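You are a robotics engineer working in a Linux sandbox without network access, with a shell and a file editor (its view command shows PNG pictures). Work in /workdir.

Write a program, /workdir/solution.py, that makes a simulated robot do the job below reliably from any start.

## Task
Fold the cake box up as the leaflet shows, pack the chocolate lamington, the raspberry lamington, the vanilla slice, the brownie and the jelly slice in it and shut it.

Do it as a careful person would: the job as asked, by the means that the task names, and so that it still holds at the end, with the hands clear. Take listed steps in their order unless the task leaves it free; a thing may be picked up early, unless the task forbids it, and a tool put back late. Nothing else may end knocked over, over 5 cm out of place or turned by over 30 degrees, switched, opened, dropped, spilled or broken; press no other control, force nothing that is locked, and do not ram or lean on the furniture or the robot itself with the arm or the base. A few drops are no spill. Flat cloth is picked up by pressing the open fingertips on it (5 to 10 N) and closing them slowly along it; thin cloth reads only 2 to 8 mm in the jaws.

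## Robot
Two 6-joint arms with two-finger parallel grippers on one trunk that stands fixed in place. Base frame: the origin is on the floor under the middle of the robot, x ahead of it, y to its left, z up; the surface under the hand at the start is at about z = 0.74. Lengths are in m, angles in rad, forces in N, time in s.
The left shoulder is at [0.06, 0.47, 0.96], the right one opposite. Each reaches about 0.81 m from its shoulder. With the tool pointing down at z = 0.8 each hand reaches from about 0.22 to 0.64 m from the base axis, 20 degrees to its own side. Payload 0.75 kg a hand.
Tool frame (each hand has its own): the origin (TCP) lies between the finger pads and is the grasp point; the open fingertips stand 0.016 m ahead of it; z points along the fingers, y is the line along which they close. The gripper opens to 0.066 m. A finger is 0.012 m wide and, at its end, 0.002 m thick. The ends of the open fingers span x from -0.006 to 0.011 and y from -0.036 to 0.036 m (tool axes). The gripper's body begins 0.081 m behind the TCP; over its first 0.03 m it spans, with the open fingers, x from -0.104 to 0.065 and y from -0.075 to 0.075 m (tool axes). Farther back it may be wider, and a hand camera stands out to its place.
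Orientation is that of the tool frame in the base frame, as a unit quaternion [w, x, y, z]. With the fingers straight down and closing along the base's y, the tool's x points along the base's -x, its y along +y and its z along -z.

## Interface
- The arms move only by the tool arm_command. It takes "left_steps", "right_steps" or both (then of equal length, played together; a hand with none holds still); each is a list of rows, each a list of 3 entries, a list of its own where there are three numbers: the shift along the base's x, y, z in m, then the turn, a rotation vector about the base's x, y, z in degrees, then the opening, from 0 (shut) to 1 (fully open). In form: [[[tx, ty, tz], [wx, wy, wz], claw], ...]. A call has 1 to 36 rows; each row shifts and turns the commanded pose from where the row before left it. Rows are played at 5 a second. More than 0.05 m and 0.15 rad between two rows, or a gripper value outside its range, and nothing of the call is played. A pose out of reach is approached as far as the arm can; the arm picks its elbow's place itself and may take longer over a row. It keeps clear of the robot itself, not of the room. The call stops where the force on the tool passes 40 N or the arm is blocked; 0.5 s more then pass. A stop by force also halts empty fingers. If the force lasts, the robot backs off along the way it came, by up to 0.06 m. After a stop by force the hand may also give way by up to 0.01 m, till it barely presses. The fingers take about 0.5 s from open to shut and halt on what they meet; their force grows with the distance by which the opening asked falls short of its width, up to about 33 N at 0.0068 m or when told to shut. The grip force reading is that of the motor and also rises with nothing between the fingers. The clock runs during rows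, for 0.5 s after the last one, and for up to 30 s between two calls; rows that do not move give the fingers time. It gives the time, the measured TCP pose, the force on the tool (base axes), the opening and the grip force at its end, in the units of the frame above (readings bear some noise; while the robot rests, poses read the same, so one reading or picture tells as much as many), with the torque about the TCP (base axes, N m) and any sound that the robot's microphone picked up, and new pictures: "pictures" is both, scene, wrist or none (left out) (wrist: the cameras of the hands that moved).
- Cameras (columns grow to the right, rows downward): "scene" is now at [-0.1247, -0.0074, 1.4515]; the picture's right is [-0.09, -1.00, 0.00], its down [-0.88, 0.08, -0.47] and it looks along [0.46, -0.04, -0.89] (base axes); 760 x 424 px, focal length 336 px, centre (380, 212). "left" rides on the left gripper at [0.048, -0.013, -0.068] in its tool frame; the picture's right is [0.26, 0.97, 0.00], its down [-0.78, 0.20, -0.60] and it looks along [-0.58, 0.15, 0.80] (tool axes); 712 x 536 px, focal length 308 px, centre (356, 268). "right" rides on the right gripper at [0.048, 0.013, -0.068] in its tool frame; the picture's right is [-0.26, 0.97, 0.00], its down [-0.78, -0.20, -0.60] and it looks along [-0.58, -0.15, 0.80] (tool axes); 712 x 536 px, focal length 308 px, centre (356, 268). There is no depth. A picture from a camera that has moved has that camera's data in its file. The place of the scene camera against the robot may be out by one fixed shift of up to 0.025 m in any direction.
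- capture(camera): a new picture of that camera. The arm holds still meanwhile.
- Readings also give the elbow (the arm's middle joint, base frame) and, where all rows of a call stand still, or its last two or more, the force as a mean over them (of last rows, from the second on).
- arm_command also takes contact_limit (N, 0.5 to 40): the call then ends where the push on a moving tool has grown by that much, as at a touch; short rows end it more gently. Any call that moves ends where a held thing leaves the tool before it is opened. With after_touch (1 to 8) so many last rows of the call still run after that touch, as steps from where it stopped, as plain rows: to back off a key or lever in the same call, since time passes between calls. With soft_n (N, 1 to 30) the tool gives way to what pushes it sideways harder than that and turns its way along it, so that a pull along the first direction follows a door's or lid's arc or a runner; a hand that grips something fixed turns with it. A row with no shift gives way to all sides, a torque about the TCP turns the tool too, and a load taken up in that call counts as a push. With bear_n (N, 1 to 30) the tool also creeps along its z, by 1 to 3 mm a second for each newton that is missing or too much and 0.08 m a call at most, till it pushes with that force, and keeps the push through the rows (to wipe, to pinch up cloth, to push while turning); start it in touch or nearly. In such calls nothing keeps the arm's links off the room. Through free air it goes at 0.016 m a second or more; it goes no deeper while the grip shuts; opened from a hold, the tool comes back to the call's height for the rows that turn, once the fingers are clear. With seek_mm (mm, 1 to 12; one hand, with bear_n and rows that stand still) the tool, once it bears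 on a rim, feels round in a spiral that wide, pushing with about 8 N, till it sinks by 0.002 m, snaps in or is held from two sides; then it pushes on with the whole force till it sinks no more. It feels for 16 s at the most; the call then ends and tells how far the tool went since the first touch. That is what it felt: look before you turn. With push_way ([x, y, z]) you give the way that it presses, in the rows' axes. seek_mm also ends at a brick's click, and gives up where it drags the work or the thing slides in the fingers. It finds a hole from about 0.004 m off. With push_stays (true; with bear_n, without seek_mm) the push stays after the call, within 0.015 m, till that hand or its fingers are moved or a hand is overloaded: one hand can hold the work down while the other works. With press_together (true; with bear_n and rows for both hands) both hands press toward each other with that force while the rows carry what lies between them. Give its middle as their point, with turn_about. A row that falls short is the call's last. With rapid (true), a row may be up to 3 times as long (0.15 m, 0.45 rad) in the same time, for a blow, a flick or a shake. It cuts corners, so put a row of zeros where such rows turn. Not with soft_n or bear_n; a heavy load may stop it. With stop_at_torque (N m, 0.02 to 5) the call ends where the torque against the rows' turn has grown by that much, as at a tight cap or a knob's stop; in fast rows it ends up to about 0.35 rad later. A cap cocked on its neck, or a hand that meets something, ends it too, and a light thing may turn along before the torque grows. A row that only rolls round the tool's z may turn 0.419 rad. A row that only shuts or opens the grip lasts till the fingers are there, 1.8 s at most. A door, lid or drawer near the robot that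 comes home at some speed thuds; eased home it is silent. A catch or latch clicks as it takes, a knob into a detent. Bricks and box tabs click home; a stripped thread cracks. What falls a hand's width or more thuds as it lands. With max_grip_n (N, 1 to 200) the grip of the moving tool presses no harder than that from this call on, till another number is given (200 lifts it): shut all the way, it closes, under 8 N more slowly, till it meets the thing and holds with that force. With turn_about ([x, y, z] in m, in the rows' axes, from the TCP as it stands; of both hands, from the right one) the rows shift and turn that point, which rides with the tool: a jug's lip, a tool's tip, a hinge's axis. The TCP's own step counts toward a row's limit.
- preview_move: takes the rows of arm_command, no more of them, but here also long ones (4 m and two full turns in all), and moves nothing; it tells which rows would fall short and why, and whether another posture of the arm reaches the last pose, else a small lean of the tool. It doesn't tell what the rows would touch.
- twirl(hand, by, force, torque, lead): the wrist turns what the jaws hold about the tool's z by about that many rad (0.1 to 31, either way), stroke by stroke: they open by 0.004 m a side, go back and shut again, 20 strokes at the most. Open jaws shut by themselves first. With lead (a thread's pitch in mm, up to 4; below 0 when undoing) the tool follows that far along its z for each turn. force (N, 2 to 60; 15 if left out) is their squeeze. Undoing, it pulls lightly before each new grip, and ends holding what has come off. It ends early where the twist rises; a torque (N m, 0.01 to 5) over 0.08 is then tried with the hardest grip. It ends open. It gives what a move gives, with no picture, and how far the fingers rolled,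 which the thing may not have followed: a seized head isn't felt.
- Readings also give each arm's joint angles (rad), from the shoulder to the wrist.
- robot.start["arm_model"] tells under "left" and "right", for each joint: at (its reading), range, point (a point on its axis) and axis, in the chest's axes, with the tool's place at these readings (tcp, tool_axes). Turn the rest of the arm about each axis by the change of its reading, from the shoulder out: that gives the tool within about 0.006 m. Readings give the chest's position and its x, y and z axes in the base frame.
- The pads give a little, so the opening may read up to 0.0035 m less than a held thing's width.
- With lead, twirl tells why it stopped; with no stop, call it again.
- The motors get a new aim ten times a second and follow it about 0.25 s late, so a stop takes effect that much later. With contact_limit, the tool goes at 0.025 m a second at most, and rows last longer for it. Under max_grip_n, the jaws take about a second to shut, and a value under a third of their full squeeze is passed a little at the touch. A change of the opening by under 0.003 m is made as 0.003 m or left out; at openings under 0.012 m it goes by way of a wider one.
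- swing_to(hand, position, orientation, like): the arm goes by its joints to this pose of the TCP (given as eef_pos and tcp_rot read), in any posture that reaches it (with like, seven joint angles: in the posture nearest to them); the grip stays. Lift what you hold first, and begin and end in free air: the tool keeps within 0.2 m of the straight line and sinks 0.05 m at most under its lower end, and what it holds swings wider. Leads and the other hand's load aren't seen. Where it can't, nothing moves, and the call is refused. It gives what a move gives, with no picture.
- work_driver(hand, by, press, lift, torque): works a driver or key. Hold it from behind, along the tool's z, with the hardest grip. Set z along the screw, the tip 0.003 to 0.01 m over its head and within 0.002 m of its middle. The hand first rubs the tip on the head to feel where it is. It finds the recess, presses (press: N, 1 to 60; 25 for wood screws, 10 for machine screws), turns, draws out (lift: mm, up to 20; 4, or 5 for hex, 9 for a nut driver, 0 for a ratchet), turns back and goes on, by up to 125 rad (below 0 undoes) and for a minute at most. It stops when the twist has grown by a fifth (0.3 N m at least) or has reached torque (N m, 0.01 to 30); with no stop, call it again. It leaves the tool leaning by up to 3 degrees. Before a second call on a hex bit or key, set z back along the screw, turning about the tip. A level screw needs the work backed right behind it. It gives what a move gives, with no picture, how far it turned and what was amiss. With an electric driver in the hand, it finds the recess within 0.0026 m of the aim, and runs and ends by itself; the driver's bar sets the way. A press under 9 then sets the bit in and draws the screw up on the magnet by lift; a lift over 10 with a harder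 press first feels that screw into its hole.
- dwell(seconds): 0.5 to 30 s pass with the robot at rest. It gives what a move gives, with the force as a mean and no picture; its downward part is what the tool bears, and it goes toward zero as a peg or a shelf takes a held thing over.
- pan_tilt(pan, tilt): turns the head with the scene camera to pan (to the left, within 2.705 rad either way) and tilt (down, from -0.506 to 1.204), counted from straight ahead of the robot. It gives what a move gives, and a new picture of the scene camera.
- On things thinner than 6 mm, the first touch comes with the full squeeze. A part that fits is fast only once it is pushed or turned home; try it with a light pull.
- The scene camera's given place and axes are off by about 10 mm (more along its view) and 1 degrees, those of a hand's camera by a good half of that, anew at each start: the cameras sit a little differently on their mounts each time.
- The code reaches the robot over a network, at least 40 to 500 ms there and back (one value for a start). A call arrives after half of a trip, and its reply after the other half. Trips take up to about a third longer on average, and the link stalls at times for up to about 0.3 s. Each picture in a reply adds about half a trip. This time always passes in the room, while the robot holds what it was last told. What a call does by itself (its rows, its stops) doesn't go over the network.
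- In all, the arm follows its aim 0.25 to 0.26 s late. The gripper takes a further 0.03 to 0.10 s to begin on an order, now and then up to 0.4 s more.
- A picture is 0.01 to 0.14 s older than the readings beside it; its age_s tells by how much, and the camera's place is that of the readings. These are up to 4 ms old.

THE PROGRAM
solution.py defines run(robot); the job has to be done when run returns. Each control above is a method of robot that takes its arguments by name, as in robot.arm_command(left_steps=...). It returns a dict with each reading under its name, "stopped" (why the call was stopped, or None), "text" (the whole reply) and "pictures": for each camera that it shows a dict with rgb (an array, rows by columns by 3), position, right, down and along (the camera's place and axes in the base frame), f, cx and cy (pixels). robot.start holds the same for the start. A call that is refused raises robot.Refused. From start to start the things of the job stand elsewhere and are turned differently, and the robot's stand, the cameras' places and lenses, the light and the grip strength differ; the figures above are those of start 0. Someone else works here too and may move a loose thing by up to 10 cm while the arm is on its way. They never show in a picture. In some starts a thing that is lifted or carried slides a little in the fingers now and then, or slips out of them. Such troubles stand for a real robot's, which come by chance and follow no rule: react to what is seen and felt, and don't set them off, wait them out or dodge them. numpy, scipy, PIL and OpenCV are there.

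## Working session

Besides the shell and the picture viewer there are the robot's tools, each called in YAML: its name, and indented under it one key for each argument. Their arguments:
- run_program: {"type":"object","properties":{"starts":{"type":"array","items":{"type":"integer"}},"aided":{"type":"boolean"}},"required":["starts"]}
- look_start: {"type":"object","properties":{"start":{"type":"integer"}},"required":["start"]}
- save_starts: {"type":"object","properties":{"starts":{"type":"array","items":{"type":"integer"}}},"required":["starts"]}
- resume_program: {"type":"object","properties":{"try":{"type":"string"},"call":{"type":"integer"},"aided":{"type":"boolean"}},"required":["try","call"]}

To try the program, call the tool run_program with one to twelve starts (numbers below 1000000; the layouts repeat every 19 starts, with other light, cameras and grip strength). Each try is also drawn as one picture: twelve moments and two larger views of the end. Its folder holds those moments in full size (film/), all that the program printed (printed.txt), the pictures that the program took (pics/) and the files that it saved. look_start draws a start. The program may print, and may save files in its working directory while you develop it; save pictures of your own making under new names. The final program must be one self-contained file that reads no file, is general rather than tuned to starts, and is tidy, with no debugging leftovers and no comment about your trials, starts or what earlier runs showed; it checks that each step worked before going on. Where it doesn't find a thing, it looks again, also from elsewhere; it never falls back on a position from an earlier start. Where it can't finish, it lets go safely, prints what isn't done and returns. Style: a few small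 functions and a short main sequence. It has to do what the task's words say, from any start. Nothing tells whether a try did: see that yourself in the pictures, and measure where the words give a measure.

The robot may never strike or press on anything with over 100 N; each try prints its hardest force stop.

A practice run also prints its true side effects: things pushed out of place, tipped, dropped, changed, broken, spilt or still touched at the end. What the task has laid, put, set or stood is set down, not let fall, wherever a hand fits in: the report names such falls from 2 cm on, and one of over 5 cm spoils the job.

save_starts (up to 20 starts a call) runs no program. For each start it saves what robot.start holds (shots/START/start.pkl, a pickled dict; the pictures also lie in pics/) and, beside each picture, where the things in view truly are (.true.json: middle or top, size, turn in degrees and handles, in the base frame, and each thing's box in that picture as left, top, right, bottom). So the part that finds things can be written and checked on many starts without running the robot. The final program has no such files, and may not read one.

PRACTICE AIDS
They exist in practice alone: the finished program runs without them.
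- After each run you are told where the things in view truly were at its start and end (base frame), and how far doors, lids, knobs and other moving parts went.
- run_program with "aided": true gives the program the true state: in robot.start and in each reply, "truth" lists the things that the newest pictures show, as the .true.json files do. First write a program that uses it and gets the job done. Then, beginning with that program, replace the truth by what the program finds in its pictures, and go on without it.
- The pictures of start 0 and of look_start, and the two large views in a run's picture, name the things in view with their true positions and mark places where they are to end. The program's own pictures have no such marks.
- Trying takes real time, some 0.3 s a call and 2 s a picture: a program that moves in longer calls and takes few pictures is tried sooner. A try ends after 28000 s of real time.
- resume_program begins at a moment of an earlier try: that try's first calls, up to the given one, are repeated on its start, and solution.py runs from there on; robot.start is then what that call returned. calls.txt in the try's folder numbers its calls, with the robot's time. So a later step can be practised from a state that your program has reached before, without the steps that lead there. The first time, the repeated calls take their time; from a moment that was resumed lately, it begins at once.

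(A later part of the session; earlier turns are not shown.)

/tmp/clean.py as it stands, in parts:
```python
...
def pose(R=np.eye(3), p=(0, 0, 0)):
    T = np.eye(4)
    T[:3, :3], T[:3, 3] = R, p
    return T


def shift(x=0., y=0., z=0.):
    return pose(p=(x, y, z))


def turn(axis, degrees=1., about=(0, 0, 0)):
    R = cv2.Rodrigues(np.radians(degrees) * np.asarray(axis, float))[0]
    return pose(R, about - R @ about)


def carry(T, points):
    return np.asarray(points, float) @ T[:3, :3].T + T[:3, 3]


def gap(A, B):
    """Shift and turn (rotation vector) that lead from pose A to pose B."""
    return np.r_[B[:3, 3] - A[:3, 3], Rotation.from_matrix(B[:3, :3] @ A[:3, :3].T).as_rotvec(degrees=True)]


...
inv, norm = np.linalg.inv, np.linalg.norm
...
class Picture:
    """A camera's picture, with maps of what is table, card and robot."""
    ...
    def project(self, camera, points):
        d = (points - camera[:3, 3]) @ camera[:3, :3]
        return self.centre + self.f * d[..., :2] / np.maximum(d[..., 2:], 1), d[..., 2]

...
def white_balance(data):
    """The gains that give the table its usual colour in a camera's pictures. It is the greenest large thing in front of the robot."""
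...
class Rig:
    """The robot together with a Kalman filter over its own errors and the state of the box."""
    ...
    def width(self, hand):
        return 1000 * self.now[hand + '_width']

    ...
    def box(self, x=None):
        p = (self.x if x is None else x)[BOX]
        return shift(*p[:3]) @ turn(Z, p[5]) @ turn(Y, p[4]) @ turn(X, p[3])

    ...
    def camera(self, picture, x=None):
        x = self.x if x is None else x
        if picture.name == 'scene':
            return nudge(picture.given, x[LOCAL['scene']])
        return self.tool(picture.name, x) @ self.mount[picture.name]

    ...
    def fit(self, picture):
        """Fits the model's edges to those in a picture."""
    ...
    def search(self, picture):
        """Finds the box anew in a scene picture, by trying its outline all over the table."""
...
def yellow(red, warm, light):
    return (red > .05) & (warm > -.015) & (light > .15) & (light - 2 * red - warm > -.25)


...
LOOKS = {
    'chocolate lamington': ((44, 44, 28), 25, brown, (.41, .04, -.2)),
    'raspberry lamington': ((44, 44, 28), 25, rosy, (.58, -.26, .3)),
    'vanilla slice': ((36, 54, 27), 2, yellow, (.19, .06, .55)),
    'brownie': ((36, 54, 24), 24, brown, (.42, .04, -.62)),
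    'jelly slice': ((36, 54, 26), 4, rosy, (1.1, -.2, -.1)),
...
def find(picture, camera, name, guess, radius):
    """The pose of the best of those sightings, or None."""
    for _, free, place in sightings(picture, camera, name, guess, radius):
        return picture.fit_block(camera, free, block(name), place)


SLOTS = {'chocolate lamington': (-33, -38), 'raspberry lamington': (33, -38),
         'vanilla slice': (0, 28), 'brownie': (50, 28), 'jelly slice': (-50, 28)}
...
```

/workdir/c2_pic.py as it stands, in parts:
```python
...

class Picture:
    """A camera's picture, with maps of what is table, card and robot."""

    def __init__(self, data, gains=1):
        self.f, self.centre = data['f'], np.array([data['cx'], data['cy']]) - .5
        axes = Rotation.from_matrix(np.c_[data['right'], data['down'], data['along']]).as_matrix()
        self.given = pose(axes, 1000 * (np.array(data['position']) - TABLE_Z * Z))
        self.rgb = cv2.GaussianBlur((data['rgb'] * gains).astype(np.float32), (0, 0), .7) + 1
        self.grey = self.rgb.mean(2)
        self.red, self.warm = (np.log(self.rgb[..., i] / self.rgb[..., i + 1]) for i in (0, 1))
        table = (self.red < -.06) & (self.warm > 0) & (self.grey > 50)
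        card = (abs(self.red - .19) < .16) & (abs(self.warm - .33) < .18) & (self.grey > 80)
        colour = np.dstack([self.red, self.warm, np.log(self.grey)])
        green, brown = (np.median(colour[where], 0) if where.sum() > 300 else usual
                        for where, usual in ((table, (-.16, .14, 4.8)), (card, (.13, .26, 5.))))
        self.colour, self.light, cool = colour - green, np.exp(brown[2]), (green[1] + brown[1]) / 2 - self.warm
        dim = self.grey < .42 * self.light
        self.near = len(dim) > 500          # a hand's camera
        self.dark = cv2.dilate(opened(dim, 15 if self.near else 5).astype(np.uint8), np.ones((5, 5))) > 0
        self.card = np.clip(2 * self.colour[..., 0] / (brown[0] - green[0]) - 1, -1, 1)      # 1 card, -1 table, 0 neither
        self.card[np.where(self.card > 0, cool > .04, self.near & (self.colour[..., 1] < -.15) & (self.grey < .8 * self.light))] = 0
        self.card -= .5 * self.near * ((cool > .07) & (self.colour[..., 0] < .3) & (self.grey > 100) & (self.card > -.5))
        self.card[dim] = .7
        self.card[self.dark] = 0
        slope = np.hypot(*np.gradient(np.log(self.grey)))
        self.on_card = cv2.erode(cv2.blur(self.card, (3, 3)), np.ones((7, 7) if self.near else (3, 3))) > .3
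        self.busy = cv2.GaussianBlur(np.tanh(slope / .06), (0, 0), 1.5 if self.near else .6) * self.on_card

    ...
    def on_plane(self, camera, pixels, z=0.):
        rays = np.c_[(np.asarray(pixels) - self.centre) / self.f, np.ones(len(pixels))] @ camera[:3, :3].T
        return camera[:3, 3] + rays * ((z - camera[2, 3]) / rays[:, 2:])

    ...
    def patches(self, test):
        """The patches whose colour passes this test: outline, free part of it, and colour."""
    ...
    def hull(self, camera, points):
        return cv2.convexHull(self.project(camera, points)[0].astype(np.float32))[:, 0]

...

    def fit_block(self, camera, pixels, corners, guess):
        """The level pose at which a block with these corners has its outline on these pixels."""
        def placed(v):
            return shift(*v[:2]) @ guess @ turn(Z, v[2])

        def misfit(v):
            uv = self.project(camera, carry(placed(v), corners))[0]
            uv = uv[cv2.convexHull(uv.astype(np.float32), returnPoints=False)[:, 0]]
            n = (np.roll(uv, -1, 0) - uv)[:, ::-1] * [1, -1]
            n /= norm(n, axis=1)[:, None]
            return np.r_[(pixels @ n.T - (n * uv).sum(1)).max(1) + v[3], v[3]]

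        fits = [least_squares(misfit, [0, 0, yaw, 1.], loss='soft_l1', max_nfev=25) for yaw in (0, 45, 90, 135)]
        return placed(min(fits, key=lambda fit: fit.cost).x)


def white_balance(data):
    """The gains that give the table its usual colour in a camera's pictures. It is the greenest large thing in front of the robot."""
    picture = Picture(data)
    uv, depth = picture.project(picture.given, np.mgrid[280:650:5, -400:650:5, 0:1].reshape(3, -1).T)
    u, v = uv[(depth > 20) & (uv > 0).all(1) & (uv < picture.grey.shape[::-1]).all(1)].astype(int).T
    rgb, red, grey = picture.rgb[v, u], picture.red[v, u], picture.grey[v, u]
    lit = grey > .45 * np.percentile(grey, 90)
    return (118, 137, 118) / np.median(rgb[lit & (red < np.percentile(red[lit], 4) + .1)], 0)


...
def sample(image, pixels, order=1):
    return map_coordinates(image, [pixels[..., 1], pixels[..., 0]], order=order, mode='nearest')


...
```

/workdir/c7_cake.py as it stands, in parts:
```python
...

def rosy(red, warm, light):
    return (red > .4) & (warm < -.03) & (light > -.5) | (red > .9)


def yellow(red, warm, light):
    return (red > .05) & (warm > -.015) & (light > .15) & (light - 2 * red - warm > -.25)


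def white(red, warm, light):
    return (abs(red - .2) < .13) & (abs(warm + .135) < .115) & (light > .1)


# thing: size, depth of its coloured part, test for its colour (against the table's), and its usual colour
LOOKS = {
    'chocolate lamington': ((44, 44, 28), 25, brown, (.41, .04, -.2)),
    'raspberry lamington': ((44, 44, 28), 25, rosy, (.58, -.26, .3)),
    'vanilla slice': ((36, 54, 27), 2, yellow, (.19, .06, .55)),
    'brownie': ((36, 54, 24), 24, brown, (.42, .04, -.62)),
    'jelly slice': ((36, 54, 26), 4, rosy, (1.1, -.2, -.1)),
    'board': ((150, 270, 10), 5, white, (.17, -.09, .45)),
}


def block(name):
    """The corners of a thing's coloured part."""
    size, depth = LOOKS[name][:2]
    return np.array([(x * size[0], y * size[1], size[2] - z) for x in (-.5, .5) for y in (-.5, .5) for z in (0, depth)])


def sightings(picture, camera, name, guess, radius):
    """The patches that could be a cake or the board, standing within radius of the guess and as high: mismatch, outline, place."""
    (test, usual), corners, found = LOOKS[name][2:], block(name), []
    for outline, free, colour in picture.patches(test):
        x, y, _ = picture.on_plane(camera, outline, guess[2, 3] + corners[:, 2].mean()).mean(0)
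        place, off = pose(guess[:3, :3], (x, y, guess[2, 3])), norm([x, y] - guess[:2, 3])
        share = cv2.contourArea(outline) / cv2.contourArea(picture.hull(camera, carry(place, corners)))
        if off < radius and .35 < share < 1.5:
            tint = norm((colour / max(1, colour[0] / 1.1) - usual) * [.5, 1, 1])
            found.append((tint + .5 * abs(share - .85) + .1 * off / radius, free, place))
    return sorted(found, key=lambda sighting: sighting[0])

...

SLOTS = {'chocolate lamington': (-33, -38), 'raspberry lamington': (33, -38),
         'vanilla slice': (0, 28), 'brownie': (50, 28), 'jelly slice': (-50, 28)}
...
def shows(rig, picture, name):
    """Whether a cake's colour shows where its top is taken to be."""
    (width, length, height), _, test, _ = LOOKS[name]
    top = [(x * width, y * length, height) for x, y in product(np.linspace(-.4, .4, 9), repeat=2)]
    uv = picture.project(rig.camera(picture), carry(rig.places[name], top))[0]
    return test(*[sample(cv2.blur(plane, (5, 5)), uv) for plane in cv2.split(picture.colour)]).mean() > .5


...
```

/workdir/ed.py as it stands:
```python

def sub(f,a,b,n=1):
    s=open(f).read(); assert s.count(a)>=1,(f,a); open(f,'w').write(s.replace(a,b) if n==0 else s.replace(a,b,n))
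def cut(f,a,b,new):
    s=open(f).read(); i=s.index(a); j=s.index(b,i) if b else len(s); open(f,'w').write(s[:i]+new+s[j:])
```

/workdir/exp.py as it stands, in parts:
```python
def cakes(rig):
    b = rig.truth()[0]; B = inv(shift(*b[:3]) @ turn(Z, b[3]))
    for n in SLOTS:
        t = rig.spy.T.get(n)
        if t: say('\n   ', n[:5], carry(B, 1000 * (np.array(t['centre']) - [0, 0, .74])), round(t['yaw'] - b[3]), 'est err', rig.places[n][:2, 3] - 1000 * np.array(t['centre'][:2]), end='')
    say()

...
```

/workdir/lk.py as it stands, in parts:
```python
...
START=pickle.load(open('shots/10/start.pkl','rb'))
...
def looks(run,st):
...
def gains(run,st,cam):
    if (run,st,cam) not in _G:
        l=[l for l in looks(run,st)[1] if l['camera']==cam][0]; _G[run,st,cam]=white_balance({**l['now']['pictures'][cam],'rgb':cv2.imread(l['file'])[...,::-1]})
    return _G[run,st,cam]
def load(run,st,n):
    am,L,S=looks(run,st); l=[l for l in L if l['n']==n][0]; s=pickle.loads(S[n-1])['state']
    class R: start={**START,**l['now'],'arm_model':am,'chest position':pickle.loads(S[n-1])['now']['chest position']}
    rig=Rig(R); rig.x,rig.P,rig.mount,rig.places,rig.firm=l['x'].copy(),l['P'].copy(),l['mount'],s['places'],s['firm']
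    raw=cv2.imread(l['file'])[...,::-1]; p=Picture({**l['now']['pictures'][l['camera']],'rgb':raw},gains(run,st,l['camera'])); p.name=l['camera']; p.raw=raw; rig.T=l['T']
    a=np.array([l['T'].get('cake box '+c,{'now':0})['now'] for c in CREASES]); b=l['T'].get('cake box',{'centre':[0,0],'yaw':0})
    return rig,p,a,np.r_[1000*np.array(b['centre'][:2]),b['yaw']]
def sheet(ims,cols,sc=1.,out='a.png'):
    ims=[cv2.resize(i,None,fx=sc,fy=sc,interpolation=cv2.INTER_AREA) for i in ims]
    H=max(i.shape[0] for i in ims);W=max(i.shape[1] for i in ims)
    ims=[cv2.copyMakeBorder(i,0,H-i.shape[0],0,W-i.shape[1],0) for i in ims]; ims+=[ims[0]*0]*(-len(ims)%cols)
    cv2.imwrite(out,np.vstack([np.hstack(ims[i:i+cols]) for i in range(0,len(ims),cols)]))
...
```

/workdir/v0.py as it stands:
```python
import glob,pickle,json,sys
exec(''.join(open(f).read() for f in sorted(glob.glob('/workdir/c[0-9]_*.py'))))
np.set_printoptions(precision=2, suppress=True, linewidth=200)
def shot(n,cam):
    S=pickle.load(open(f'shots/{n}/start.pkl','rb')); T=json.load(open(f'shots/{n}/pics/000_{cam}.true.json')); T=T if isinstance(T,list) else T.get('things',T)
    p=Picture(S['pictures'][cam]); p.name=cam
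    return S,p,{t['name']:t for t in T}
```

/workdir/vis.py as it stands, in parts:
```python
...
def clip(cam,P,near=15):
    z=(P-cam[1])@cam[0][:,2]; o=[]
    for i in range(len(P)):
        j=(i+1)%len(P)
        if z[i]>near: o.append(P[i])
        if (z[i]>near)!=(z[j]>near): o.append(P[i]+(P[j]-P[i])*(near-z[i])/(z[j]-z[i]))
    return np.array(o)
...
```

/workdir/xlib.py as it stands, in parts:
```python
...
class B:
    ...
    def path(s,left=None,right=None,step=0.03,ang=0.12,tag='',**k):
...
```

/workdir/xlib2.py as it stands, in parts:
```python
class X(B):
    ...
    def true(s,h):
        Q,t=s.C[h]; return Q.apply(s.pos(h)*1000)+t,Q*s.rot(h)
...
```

```bash
cd /workdir; cat > k7.py <<'E'
exec(open('lk.py').read()); import os
np.set_printoptions(precision=2)
G=[]
for n in sorted(map(int,os.listdir('shots'))):
    S=pickle.load(open(f'shots/{n}/start.pkl','rb')); G.append([n,*white_balance(S['pictures']['scene'])])
G=np.array(G); print(np.percentile(G[:,1:],[0,2,10,50,90,98,100],axis=0)); print(G[np.argsort(G[:,2])[:10]])
for run in (70,77,80):
  for d in sorted(glob.glob(f'runs/{run:03d}_start*')):
    st=int(d.split('start')[1]); S=pickle.load(open(d+'/states.pkl','rb')); g=pickle.loads(S[max(S)])['state'].get('gains')
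    if g: print(run,st,{k:round(float(v[1]),2) for k,v in g.items()})
rig,p,_,_=load(80,2018,436); c=cv2.GaussianBlur(p.colour.astype(np.float32),(0,0),1.5)
im=np.ascontiguousarray(p.raw[...,::-1]); m=yellow(*c.T).T; im[m]=im[m]//2+np.array([127,0,0],np.uint8)
rig,p,_,_=load(80,2018,434); c=p.colour; im2=np.ascontiguousarray(p.raw[100:170,370:490,::-1]); 
print(p.raw[112:134:2,420:440:3].reshape(11,-1))
sheet([im[:400,100:560],cv2.resize(im2,None,fx=5.5,fy=5.5,interpolation=cv2.INTER_NEAREST)],2)
E
python3 k7.py
```

```text
[[0.75 0.78 0.73]
 [0.8  0.85 0.81]
 [0.87 0.9  0.87]
 [1.   1.   0.99]
 [1.16 1.14 1.16]
 [1.23 1.2  1.26]
 [1.3  1.27 1.33]]
[[1084.      0.81    0.78    0.73]
 [1030.      0.76    0.8     0.78]
 [   9.      0.81    0.84    0.84]
 [1082.      0.85    0.86    0.82]
 [1071.      0.83    0.86    0.87]
 [1095.      0.8     0.87    0.86]
 [1013.      0.82    0.87    0.85]
 [1032.      0.86    0.87    0.81]
 [  38.      0.75    0.88    0.95]
 [1064.      0.85    0.89    0.92]]
77 1024 {'scene': 1.04, 'left': 1.09, 'right': 1.17}
77 1030 {'scene': 0.8, 'left': 0.93}
77 1037 {'scene': 1.01, 'left': 1.19, 'right': 1.18}
77 1042 {'scene': 0.97, 'left': 1.2, 'right': 1.15}
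77 1052 {'scene': 0.94, 'left': 1.03, 'right': 0.96}
77 1062 {'scene': 1.2, 'left': 1.26, 'right': 1.1}
77 1064 {'scene': 0.89, 'left': 0.94, 'right': 0.91}
77 1072 {'scene': 0.98, 'left': 1.34, 'right': 1.27}
77 1096 {'scene': 0.98, 'left': 0.74, 'right': 0.73}
77 38 {'scene': 0.88, 'left': 0.93, 'right': 0.91}
77 49 {'scene': 0.93, 'left': 0.98, 'right': 1.11}
77 55 {'scene': 1.1, 'left': 1.23, 'right': 1.22}
80 2015 {'scene': 0.81, 'left': 0.79, 'right': 0.96}
80 2016 {'scene': 1.05, 'left': 1.14, 'right': 1.1}
80 2017 {'scene': 1.02, 'left': 0.97, 'right': 0.94}
80 2018 {'scene': 0.76, 'left': 0.98, 'right': 0.75}
80 2019 {'scene': 1.02, 'left': 0.96, 'right': 0.93}
80 2020 {'scene': 0.81, 'left': 1.02, 'right': 0.87}
80 2023 {'scene': 0.86, 'left': 1.16, 'right': 1.0}
80 2024 {'scene': 1.02, 'left': 1.08, 'right': 1.01}
80 2026 {'scene': 1.07, 'left': 0.94, 'right': 1.22}
80 2028 {'scene': 1.14, 'left': 1.06, 'right': 1.3}
80 2029 {'scene': 1.0, 'left': 1.04}
80 2032 {'scene': 0.94, 'left': 1.27, 'right': 0.78}
[[178 197 169 175 191 161 174 193 163 177 197 165 176 191 166 177 196 166 179 198 168]
 [179 194 167 175 189 162 175 190 165 180 195 168 176 192 163 178 194 164 172 190 162]
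 [168 178 155 255 255 249 255 255 241 255 255 237 217 221 192 157 167 144 161 178 152]
 [255 255 245 254 255 239 255 253 238 255 255 246 255 255 242 255 255 241 255 255 251]
 [254 255 231 254 255 233 255 255 241 255 255 239 251 252 232 255 255 236 255 255 245]
 [255 255 230 255 255 238 253 254 238 252 255 237 250 250 229 253 253 235 255 255 243]
 [248 240 208 255 255 213 255 255 241 255 255 236 255 255 221 255 255 233 254 254 234]
 [255 252 219 204 180 109 208 184 116 190 164  95 213 194 123 157 139  75 223 217 184]
 [247 233 198 190 172  97 185 165  89 188 167  92 193 175  95 189 169  94 248 236 204]
 [242 233 208 213 199 162 173 154 112 140 117  65 167 145  88 154 137  80 246 238 212]
 [249 241 225 253 245 225 241 232 213 247 238 218 245 237 216 255 248 230 236 230 213]]
```

View /workdir/a.png

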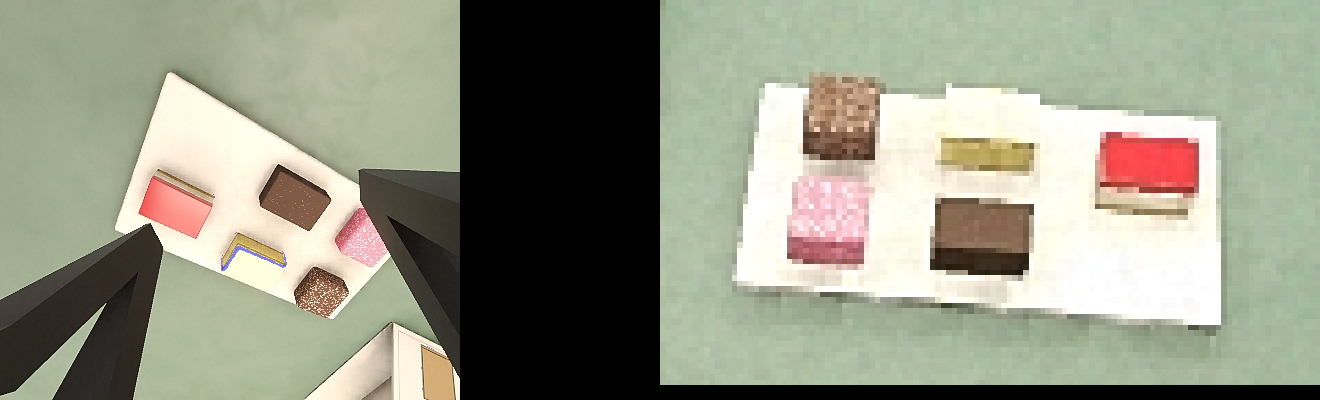

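```bash
cd /workdir; cat > k8.py <<'E'
# dataset of cake pictures: (run, start, n, camera, name, kind) -> cakes.pkl
from lk import *
out=[]
for run in (70,77):
  for d in sorted(glob.glob(f'runs/{run:03d}_start*')):
    st=int(d.split('start')[1]); t=open(d+'/log.txt').read(); m=re.search(r'STEP make_ready \(\) (\d+)',t); e=re.search(r'STEP shut \(\) (\d+)',t)
    if not m or not e: continue
    am,L,S=looks(run,st)
    for l in L:
        if not int(m[1])<l['n']<=int(e[1]) or l['file'] is None or l['n']-1 not in S: continue
        s=pickle.loads(S[l['n']-1]); cam=l['camera']
        class R: start={**START,**l['now'],'arm_model':am,'chest position':s['now']['chest position']}
        rig=Rig(R); rig.x,rig.mount=l['x'],l['mount']
        class P: name=cam; given=Picture({**l['now']['pictures'][cam],'rgb':np.zeros((9,9,3))}).given
        if cam!='scene' and cam not in rig.mount: continue
        C=rig.camera(P); places=s['state']['places']
        if cam=='scene' and l['n']>int(m[1])+5: continue
        for name in SLOTS:
            T=l['T'].get(name)
            if not T: continue
            c=1000*(np.array(T['centre'])-[0,0,.74]); true=shift(c[0],c[1],c[2]-LOOKS[name][0][2]/2)@turn(Z,T['yaw']+90)
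            if cam=='scene': kind='scene'
            else:
                tool=rig.tool(cam)
                if rig.width(cam)<60 or norm(tool[:2,3]-c[:2])>25 or name not in places: continue
                kind='box' if true[2,3]<6 else 'high' if tool[2,3]>70 else 'low'
            out.append(dict(run=run,st=st,n=l['n'],cam=cam,name=name,kind=kind,C=C,true=true,place=places.get(name),file=l['file'],data=l['now']['pictures'][cam],gains=gains(run,st,cam),board=places['board'],box=rig.box()))
pickle.dump(out,open('cakes.pkl','wb'))
from collections import Counter
print(Counter(o['kind'] for o in out))
E
python3 k8.py; nproc
```

```text
Counter({'scene': 190, 'high': 163, 'low': 132, 'box': 100})
2
```

```bash
cd /workdir; cat > k9.py <<'E'
from lk import *
from multiprocessing import Pool
import os
D=pickle.load(open('cakes.pkl','rb')); only=sys.argv[1:] 
def picture(o,g,i):
    raw=cv2.imread(o['file'])[...,::-1]; G=o['gains']
    if g:
        cast=np.random.default_rng(i).uniform(.94,1.06,3); cast[1]=1; T=np.minimum(g*cast,G); raw=np.clip(raw*G/T,0,255).astype(np.uint8); G=T
    p=Picture({**o['data'],'rgb':raw},G); p.name=o['cam']; p.raw=raw; return p
def one(a):
    i,g=a; o=D[i]; p=picture(o,g,i)
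    return find(p,o['C'],o['name'],shift(4,-3)@o['true'],30 if o['kind']!='scene' else 45)
def err(A,B,name):
    d=gap(A,B); s=90 if 'lam' in name else 180
    return norm(d[:2]),abs((d[5]+s/2)%s-s/2)
if __name__=='__main__':
    I=[i for i,o in enumerate(D) if not only or o['name'][0] in only[0]]
    with Pool(2) as P:
        if not os.path.exists('ref.pkl'): pickle.dump(P.map(one,[(i,0) for i in range(len(D))]),open('ref.pkl','wb'))
        ref=pickle.load(open('ref.pkl','rb')); bad={}
        for g in ([0,.85,.75,.66] if len(only)<2 else eval(only[1])):
            R=dict(zip(I,P.map(one,[(i,g) for i in I])))
            for name in SLOTS:
                row=[]
                for kind in ('scene','high','low','box'):
                    J=[i for i in I if D[i]['name']==name and D[i]['kind']==kind and ref[i] is not None]
                    if not J: continue
                    E=np.array([err(R[i],ref[i],name) if R[i] is not None else (99,99) for i in J]); ok=E[:,0]<99
                    w=(E[:,0]>(10 if kind=='scene' else 4))|(E[:,1]>(15 if kind=='scene' else 6)); bad[g,name,kind]=np.array(J)[w]
                    row.append(f'{kind} n{len(J)} miss{(~ok).sum()} bad{(w&ok).sum()} '+(f'{np.percentile(E[ok,0],80):.1f}/{np.percentile(E[ok,1],80):.0f}' if ok.any() else ''))
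                if row: print(g,name[:5],' | '.join(row))
        pickle.dump(bad,open('bad.pkl','wb'))
E
rm -f ref.pkl; time python3 k9.py crvbj "[.85,.75,.66]"
```

```text
0.85 choco scene n38 miss0 bad0 0.2/1 | high n24 miss0 bad0 0.1/0 | low n22 miss0 bad0 0.1/0 | box n17 miss0 bad0 0.0/0
0.85 raspb scene n37 miss0 bad0 0.8/2 | high n25 miss0 bad0 0.1/0 | low n21 miss0 bad0 0.1/0 | box n20 miss0 bad0 0.0/0
0.85 vanil scene n36 miss10 bad0 2.8/3 | high n38 miss6 bad4 0.8/0 | low n28 miss2 bad3 0.2/0 | box n20 miss6 bad1 0.0/0
0.85 brown scene n38 miss0 bad0 0.3/0 | high n47 miss0 bad0 0.1/0 | low n34 miss0 bad0 0.1/0 | box n11 miss0 bad1 0.2/0
0.85 jelly scene n38 miss0 bad0 0.5/1 | high n26 miss0 bad0 0.0/0 | low n24 miss0 bad0 0.0/0 | box n20 miss0 bad0 0.0/0
0.75 choco scene n38 miss0 bad0 0.3/1 | high n24 miss0 bad0 0.2/0 | low n22 miss0 bad0 0.1/0 | box n17 miss0 bad0 0.1/0
0.75 raspb scene n37 miss11 bad1 6.7/6 | high n25 miss1 bad2 1.0/1 | low n21 miss0 bad0 0.4/0 | box n20 miss1 bad1 0.4/0
0.75 vanil scene n36 miss36 bad0  | high n38 miss30 bad1 1.0/0 | low n28 miss16 bad2 2.7/0 | box n20 miss13 bad1 0.4/1
0.75 brown scene n38 miss0 bad0 0.3/1 | high n47 miss0 bad0 0.2/0 | low n34 miss0 bad1 0.1/0 | box n11 miss0 bad1 0.2/0
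0.75 jelly scene n38 miss0 bad0 0.7/2 | high n26 miss0 bad0 0.1/0 | low n24 miss0 bad0 0.1/0 | box n20 miss0 bad0 0.0/0
0.66 choco scene n38 miss0 bad0 0.5/2 | high n24 miss0 bad0 0.3/1 | low n22 miss0 bad0 0.2/0 | box n17 miss1 bad0 0.1/0
0.66 raspb scene n37 miss35 bad1 12.4/28 | high n25 miss10 bad8 6.5/7 | low n21 miss1 bad4 2.8/3 | box n20 miss5 bad2 1.7/1
0.66 vanil scene n36 miss36 bad0  | high n38 miss37 bad1 5.3/1 | low n28 miss28 bad0  | box n20 miss18 bad2 14.7/84
0.66 brown scene n38 miss0 bad0 0.3/1 | high n47 miss0 bad0 0.2/0 | low n34 miss0 bad1 0.3/0 | box n11 miss0 bad0 0.1/0
0.66 jelly scene n38 miss0 bad0 0.9/1 | high n26 miss0 bad0 0.3/0 | low n24 miss0 bad0 0.3/0 | box n20 miss0 bad0 0.1/0
real	1m33.745s
user	2m48.932s
sys	0m14.174s
```

```bash
cd /workdir; cat > k10.py <<'E'
from k9 import *
def crop(i,g,size=130,out=230):
    o=D[i]; p=picture(o,g,i); u,v=p.project(o['C'],carry(o['true'],(0,0,14)))[0]; s=size if p.near else 24
    im=np.ascontiguousarray(p.raw[...,::-1]); return p,im,(u,v,s)
def cut(im,uvs,out=230):
    u,v,s=uvs; return cv2.resize(cv2.getRectSubPix(im,(2*s,2*s),(float(u),float(v))),(out,out),interpolation=cv2.INTER_AREA if s>50 else cv2.INTER_NEAREST)
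if __name__=='__main__':
    ims=[]
    for kind in ('high','low','box'):
        I=[i for i,o in enumerate(D) if o['name'][0]=='v' and o['kind']==kind]
        for i in I[::len(I)//6][:6]:
            p,im,w=crop(i,.72); ims.append(cut(im,w))
    sheet(ims,6)
E
python3 k10.py
```

```text
(no output)
```

View /workdir/a.png

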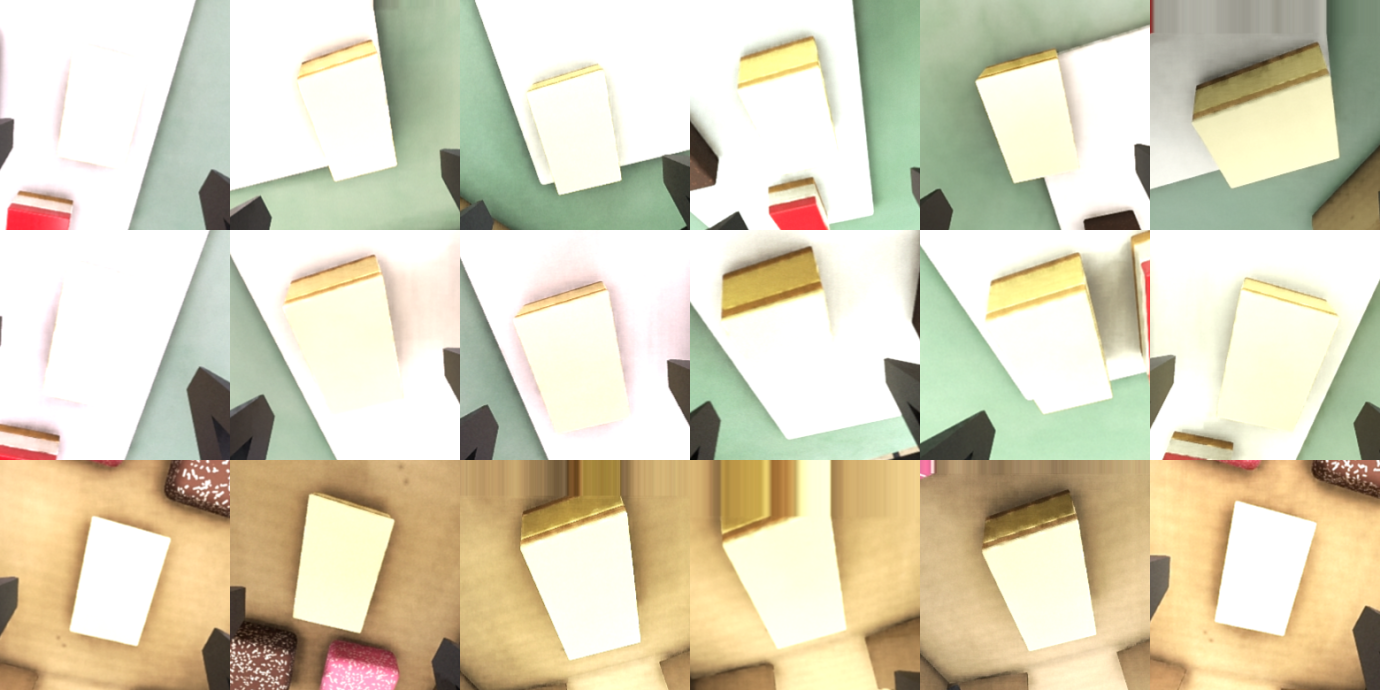

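```bash
cd /workdir; PYTHONPATH=/workdir python3 - <<'E'
from ed import *
sub('c2_pic.py', """        self.rgb = cv2.GaussianBlur((data['rgb'] * gains).astype(np.float32), (0, 0), .7) + 1
""", """        glare = WHITE * (255 * gains / WHITE).min()         # what is too bright for the camera counts as white
        self.rgb = cv2.GaussianBlur(np.minimum(data['rgb'] * gains, glare).astype(np.float32), (0, 0), .7) + 1
""")
sub('c2_pic.py', """class Picture:
""", """WHITE = np.array([1.02, 1, .945])


class Picture:
""")
E
cat > k11.py <<'E'
from k9 import *
np.set_printoptions(precision=2)
def stats(i,g,part):
    o=D[i]; p=picture(o,g,i); T=ref[i]; w,l,h=LOOKS[o['name']][0]
    if part=='top': P=[(x*w,y*l,h) for x,y in product(np.linspace(-.35,.35,9),repeat=2)]
    elif part=='board': P=[(x*w,y*l,0) for x,y in ((.9,0),(-.9,0),(0,.8),(0,-.8))]
    else:
        c=carry(inv(T),o['C'][:3,3]); k=np.argmax(abs(c[:2])-(w/2,l/2))
        if abs(c[k])-(w/2,l/2)[k]<25: return None
        P=[(np.sign(c[0])*w/2,u*l,z) if k==0 else (u*w,np.sign(c[1])*l/2,z) for u in np.linspace(-.35,.35,7) for z in np.linspace(4,h-5,7)]
    uv=p.project(o['C'],carry(T,np.array(P)))[0]; c=cv2.GaussianBlur(p.colour.astype(np.float32),(0,0),1.5 if p.near else .3)
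    return np.array([sample(c[...,j],uv) for j in range(3)]).T
ref=pickle.load(open('ref.pkl','rb'))
for name,part in (('rasp','top'),('vani','top'),('vani','side'),('jell','side')):
    for g in (0,.85,.75,.66):
        row=[]
        for kinds in (('scene',),('high','low')):
            S=[stats(i,g,part) for i,o in enumerate(D) if o['name'][:4]==name and o['kind'] in kinds and ref[i] is not None and i%2]
            S=np.concatenate([s for s in S if s is not None]); row.append(' '.join('/'.join(f'{v:.2f}' for v in np.percentile(S[:,j],[3,50,97])) for j in range(3)))
        print(name,part,g,' | '.join(row))
E
python3 k11.py
```

```text
rasp top 0 0.43/0.56/0.63 -0.32/-0.26/-0.21 0.31/0.39/0.52 | 0.42/0.62/0.81 -0.42/-0.29/-0.20 0.13/0.26/0.46
rasp top 0.85 0.41/0.52/0.60 -0.31/-0.26/-0.21 0.30/0.37/0.49 | 0.38/0.58/0.79 -0.42/-0.28/-0.19 0.12/0.25/0.41
rasp top 0.75 0.30/0.41/0.51 -0.31/-0.25/-0.19 0.27/0.32/0.44 | 0.31/0.51/0.74 -0.42/-0.28/-0.18 0.08/0.21/0.35
rasp top 0.66 0.20/0.28/0.39 -0.27/-0.20/-0.12 0.20/0.25/0.36 | 0.23/0.40/0.62 -0.41/-0.26/-0.14 0.02/0.15/0.28
vani top 0 0.17/0.18/0.22 0.02/0.05/0.09 0.51/0.56/0.70 | 0.16/0.19/0.22 0.01/0.07/0.11 0.31/0.45/0.57
vani top 0.85 0.16/0.18/0.20 -0.07/-0.02/0.05 0.46/0.52/0.64 | 0.11/0.16/0.20 -0.08/0.03/0.10 0.30/0.39/0.52
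vani top 0.75 0.16/0.18/0.20 -0.14/-0.10/-0.07 0.34/0.41/0.55 | 0.11/0.16/0.18 -0.09/-0.05/0.07 0.21/0.32/0.43
vani top 0.66 0.16/0.18/0.19 -0.13/-0.10/-0.08 0.21/0.28/0.42 | 0.11/0.16/0.18 -0.11/-0.07/-0.05 0.09/0.20/0.31
vani side 0 0.23/0.26/0.31 0.12/0.34/0.48 -0.23/-0.00/0.22 | 0.20/0.26/0.39 0.23/0.34/0.54 -0.39/-0.04/0.23
vani side 0.85 0.23/0.26/0.31 0.12/0.33/0.48 -0.23/-0.00/0.21 | 0.20/0.26/0.39 0.23/0.34/0.54 -0.40/-0.04/0.23
vani side 0.75 0.22/0.26/0.31 0.13/0.33/0.48 -0.23/-0.00/0.20 | 0.18/0.26/0.40 0.21/0.34/0.54 -0.39/-0.05/0.23
vani side 0.66 0.22/0.26/0.31 0.12/0.33/0.48 -0.24/-0.02/0.16 | 0.16/0.24/0.39 0.12/0.34/0.53 -0.40/-0.06/0.19
jell side 0 0.22/0.27/0.59 -0.08/-0.01/0.08 -0.17/0.08/0.30 | 0.16/0.25/0.46 -0.08/0.00/0.45 -0.49/0.04/0.32
jell side 0.85 0.22/0.27/0.59 -0.08/-0.01/0.08 -0.17/0.08/0.29 | 0.16/0.25/0.46 -0.08/0.00/0.45 -0.49/0.04/0.32
jell side 0.75 0.22/0.26/0.58 -0.08/-0.01/0.07 -0.17/0.08/0.28 | 0.16/0.24/0.46 -0.08/-0.00/0.45 -0.49/0.04/0.30
jell side 0.66 0.20/0.25/0.56 -0.09/-0.02/0.07 -0.19/0.05/0.24 | 0.14/0.23/0.46 -0.08/-0.01/0.45 -0.49/0.01/0.24
```

```bash
cd /workdir; grep -n "LOOKS\|block(" c*.py | grep -v c7_cake; PYTHONPATH=/workdir python3 - <<'E'
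from ed import *
cut('c7_cake.py', "def rosy(", "SLOTS = {", '''def rosy(red, warm, light):
    return (red > .4) & (warm < -.03) & (light > -.5) | (red > .9) | (red > .25) & (warm < -.16) & (light > 0)


def yellow(red, warm, light):
    return (red > .05) & (warm > -.015) & (light > .15) & (light - 2 * red - warm > -.25)


def custard(red, warm, light):
    return (abs(red - .35) < .25) & (warm > .17) & (light > -.7)


def white(red, warm, light):
    return (abs(red - .2) < .13) & (abs(warm + .135) < .115) & (light > .1)


# thing: its size, and the ways in which it shows. Each is the depth of a coloured part (None for the sides alone,
# as when the top is lost in glare), a test for its colour (against the table's), and its usual colour.
LOOKS = {
    'chocolate lamington': ((44, 44, 28), (25, brown, (.41, .04, -.2))),
    'raspberry lamington': ((44, 44, 28), (25, rosy, (.55, -.26, .3))),
    'vanilla slice': ((36, 54, 27), (2, yellow, (.19, .06, .55)), (None, custard, (.27, .35, -.05))),
    'brownie': ((36, 54, 24), (24, brown, (.42, .04, -.62))),
    'jelly slice': ((36, 54, 26), (4, rosy, (1.1, -.2, -.1))),
    'board': ((150, 270, 10), (5, white, (.17, -.09, .45))),
}


def coloured(size, depth):
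    """The corners of a thing's coloured part, or of each of its sides."""
    ring = np.array([(-.5, -.5, 1), (.5, -.5, 1), (.5, .5, 1), (-.5, .5, 1)]) * size
    if depth is None:
        return np.stack([np.roll(ring, i, 0) - z * Z for i in (0, 1) for z in (2, size[2])], 1)
    return np.r_[ring, ring - depth * Z][None]


def sightings(picture, camera, name, guess, radius):
    """The patches that could be a thing standing within radius of the guess and as high: mismatch, parts, outline, place."""
    (size, *ways), found = LOOKS[name], []
    for depth, test, usual in ways:
        parts, (least, likely, most) = coloured(size, depth), (.35, .85, 1.5) if depth else (.05, .4, .8)
        for outline, free, colour in picture.patches(test):
            middle = picture.on_plane(camera, outline, guess[2, 3] + parts[..., 2].mean()).mean(0)[:2]
            middle += (0 if depth else 20) * (middle - camera[:2, 3]) / norm(middle - camera[:2, 3])
            place, off = pose(guess[:3, :3], (*middle, guess[2, 3])), norm(middle - guess[:2, 3])
            share = cv2.contourArea(outline) / cv2.contourArea(picture.hull(camera, carry(place, parts.reshape(-1, 3))))
            if off < radius and least < share < most:
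                tint = norm((colour / max(1, colour[0] / 1.1) - usual) * [.5, 1, 1])
                found.append((tint + .5 * abs(share - likely) + .1 * off / radius, parts, free, place))
    return sorted(found, key=lambda sighting: sighting[0])


def find(picture, camera, name, guess, radius):
    """The pose that best fits the likeliest sighting of each way, or None."""
    likeliest = {len(parts): (parts, free, place) for _, parts, free, place in sightings(picture, camera, name, guess, radius)[::-1]}
    fits = [picture.fit_block(camera, *sighting) for sighting in likeliest.values()]
    return min(fits, key=lambda fit: fit[0], default=(0, None))[1]


''')
cut('c2_pic.py', "    def fit_block(", "def white_balance", '''    def fit_block(self, camera, parts, pixels, guess):
        """How ill, and at what level pose best, the convex parts of a block that face the camera have their outline on these pixels."""
        def placed(v):
            return shift(*v[:2]) @ guess @ turn(Z, v[2])

        def outside(corners):
            uv = self.project(camera, corners)[0]
            uv = uv[cv2.convexHull(uv.astype(np.float32), returnPoints=False)[:, 0]]
            n = (np.roll(uv, -1, 0) - uv)[:, ::-1] * [1, -1]
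            n /= norm(n, axis=1)[:, None]
            return (pixels @ n.T - (n * uv).sum(1)).max(1)

        def misfit(v):
            T, middles = placed(v), parts.mean(1)[:, :2]
            facing = (middles * (carry(inv(T), camera[:3, 3])[:2] - middles)).sum(1)
            return np.r_[np.min([outside(carry(T, part)) for part in parts[facing >= min(0, facing.max())]], 0) + v[3], v[3]]

        fits = [least_squares(misfit, [0, 0, yaw, 1.], loss='soft_l1', max_nfev=25) for yaw in (0, 45, 90, 135)]
        best = min(fits, key=lambda fit: fit.cost)
        return best.cost / len(pixels), placed(best.x)


''')
sub('c7_cake.py', """    (width, length, height), _, test, _ = LOOKS[name]
""", """    (width, length, height), (_, test, _) = LOOKS[name][:2]
""")
sub('c7_cake.py', """    return test(*[sample(cv2.blur(plane, (5, 5)), uv) for plane in cv2.split(picture.colour)]).mean() > .5
""", """    colour = [sample(cv2.blur(plane, (5, 5)), uv) for plane in cv2.split(picture.colour)]
    return (test(*colour) | white(*colour)).mean() > .5
""")
sub('c7_cake.py', """Whether a cake's colour shows where""", """Whether a cake's colour, or the glare on it, shows where""")
E
time python3 k9.py rv
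```

```text
c2_pic.py:133:    def fit_block(self, camera, pixels, corners, guess):
0 raspb scene n37 miss0 bad0 1.3/2 | high n25 miss0 bad0 0.2/0 | low n21 miss0 bad1 0.2/0 | box n20 miss0 bad0 0.0/0
0 vanil scene n36 miss0 bad0 1.9/2 | high n38 miss0 bad2 0.6/0 | low n28 miss0 bad3 0.9/0 | box n20 miss0 bad0 0.0/0
0.85 raspb scene n37 miss0 bad0 1.1/2 | high n25 miss0 bad0 0.2/0 | low n21 miss0 bad1 0.2/0 | box n20 miss0 bad0 0.1/0
0.85 vanil scene n36 miss2 bad1 3.1/2 | high n38 miss3 bad9 6.3/18 | low n28 miss2 bad6 12.4/77 | box n20 miss6 bad3 4.2/0
0.75 raspb scene n37 miss0 bad0 1.1/3 | high n25 miss0 bad0 0.2/0 | low n21 miss0 bad1 0.2/0 | box n20 miss0 bad0 0.2/0
0.75 vanil scene n36 miss2 bad2 3.0/3 | high n38 miss12 bad8 12.9/90 | low n28 miss7 bad5 12.6/88 | box n20 miss12 bad2 3.6/8
0.66 raspb scene n37 miss5 bad5 5.4/6 | high n25 miss0 bad1 0.3/0 | low n21 miss1 bad0 0.1/0 | box n20 miss0 bad0 0.4/0
0.66 vanil scene n36 miss2 bad2 3.2/4 | high n38 miss20 bad7 13.1/90 | low n28 miss9 bad5 12.8/89 | box n20 miss18 bad2 18.5/57
real	0m49.094s
user	1m29.945s
sys	0m5.366s
```

```bash
cd /workdir; cat > k12.py <<'E'
from k10 import *
bad=pickle.load(open('bad.pkl','rb')); ref=pickle.load(open('ref.pkl','rb')); g=eval(sys.argv[1]); name=[n for n in SLOTS if n[0]==sys.argv[2]][0]; ims=[]
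for kind in sys.argv[3:]:
    for i in bad[g,name,kind]:
        o=D[i]; p,im,w=crop(i,g)
        for k,(depth,test,_) in enumerate(LOOKS[name][1:]):
            for outline,free,c in p.patches(test): im[outline[:,1],outline[:,0]]=[(255,0,0),(0,0,255)][k]
        R=one((i,g))
        if R is not None: cv2.polylines(im,[p.hull(o['C'],carry(R,coloured(LOOKS[name][0],1)[0])).astype(np.int32)],True,(0,160,0),2)
        c=cut(im,w,196); cv2.putText(c,f'{i}',(2,14),0,.5,(0,0,0),1); ims.append(c)
sheet(ims[:28],7)
E
python3 k12.py .75 v high low
```

```text
(no output)
```

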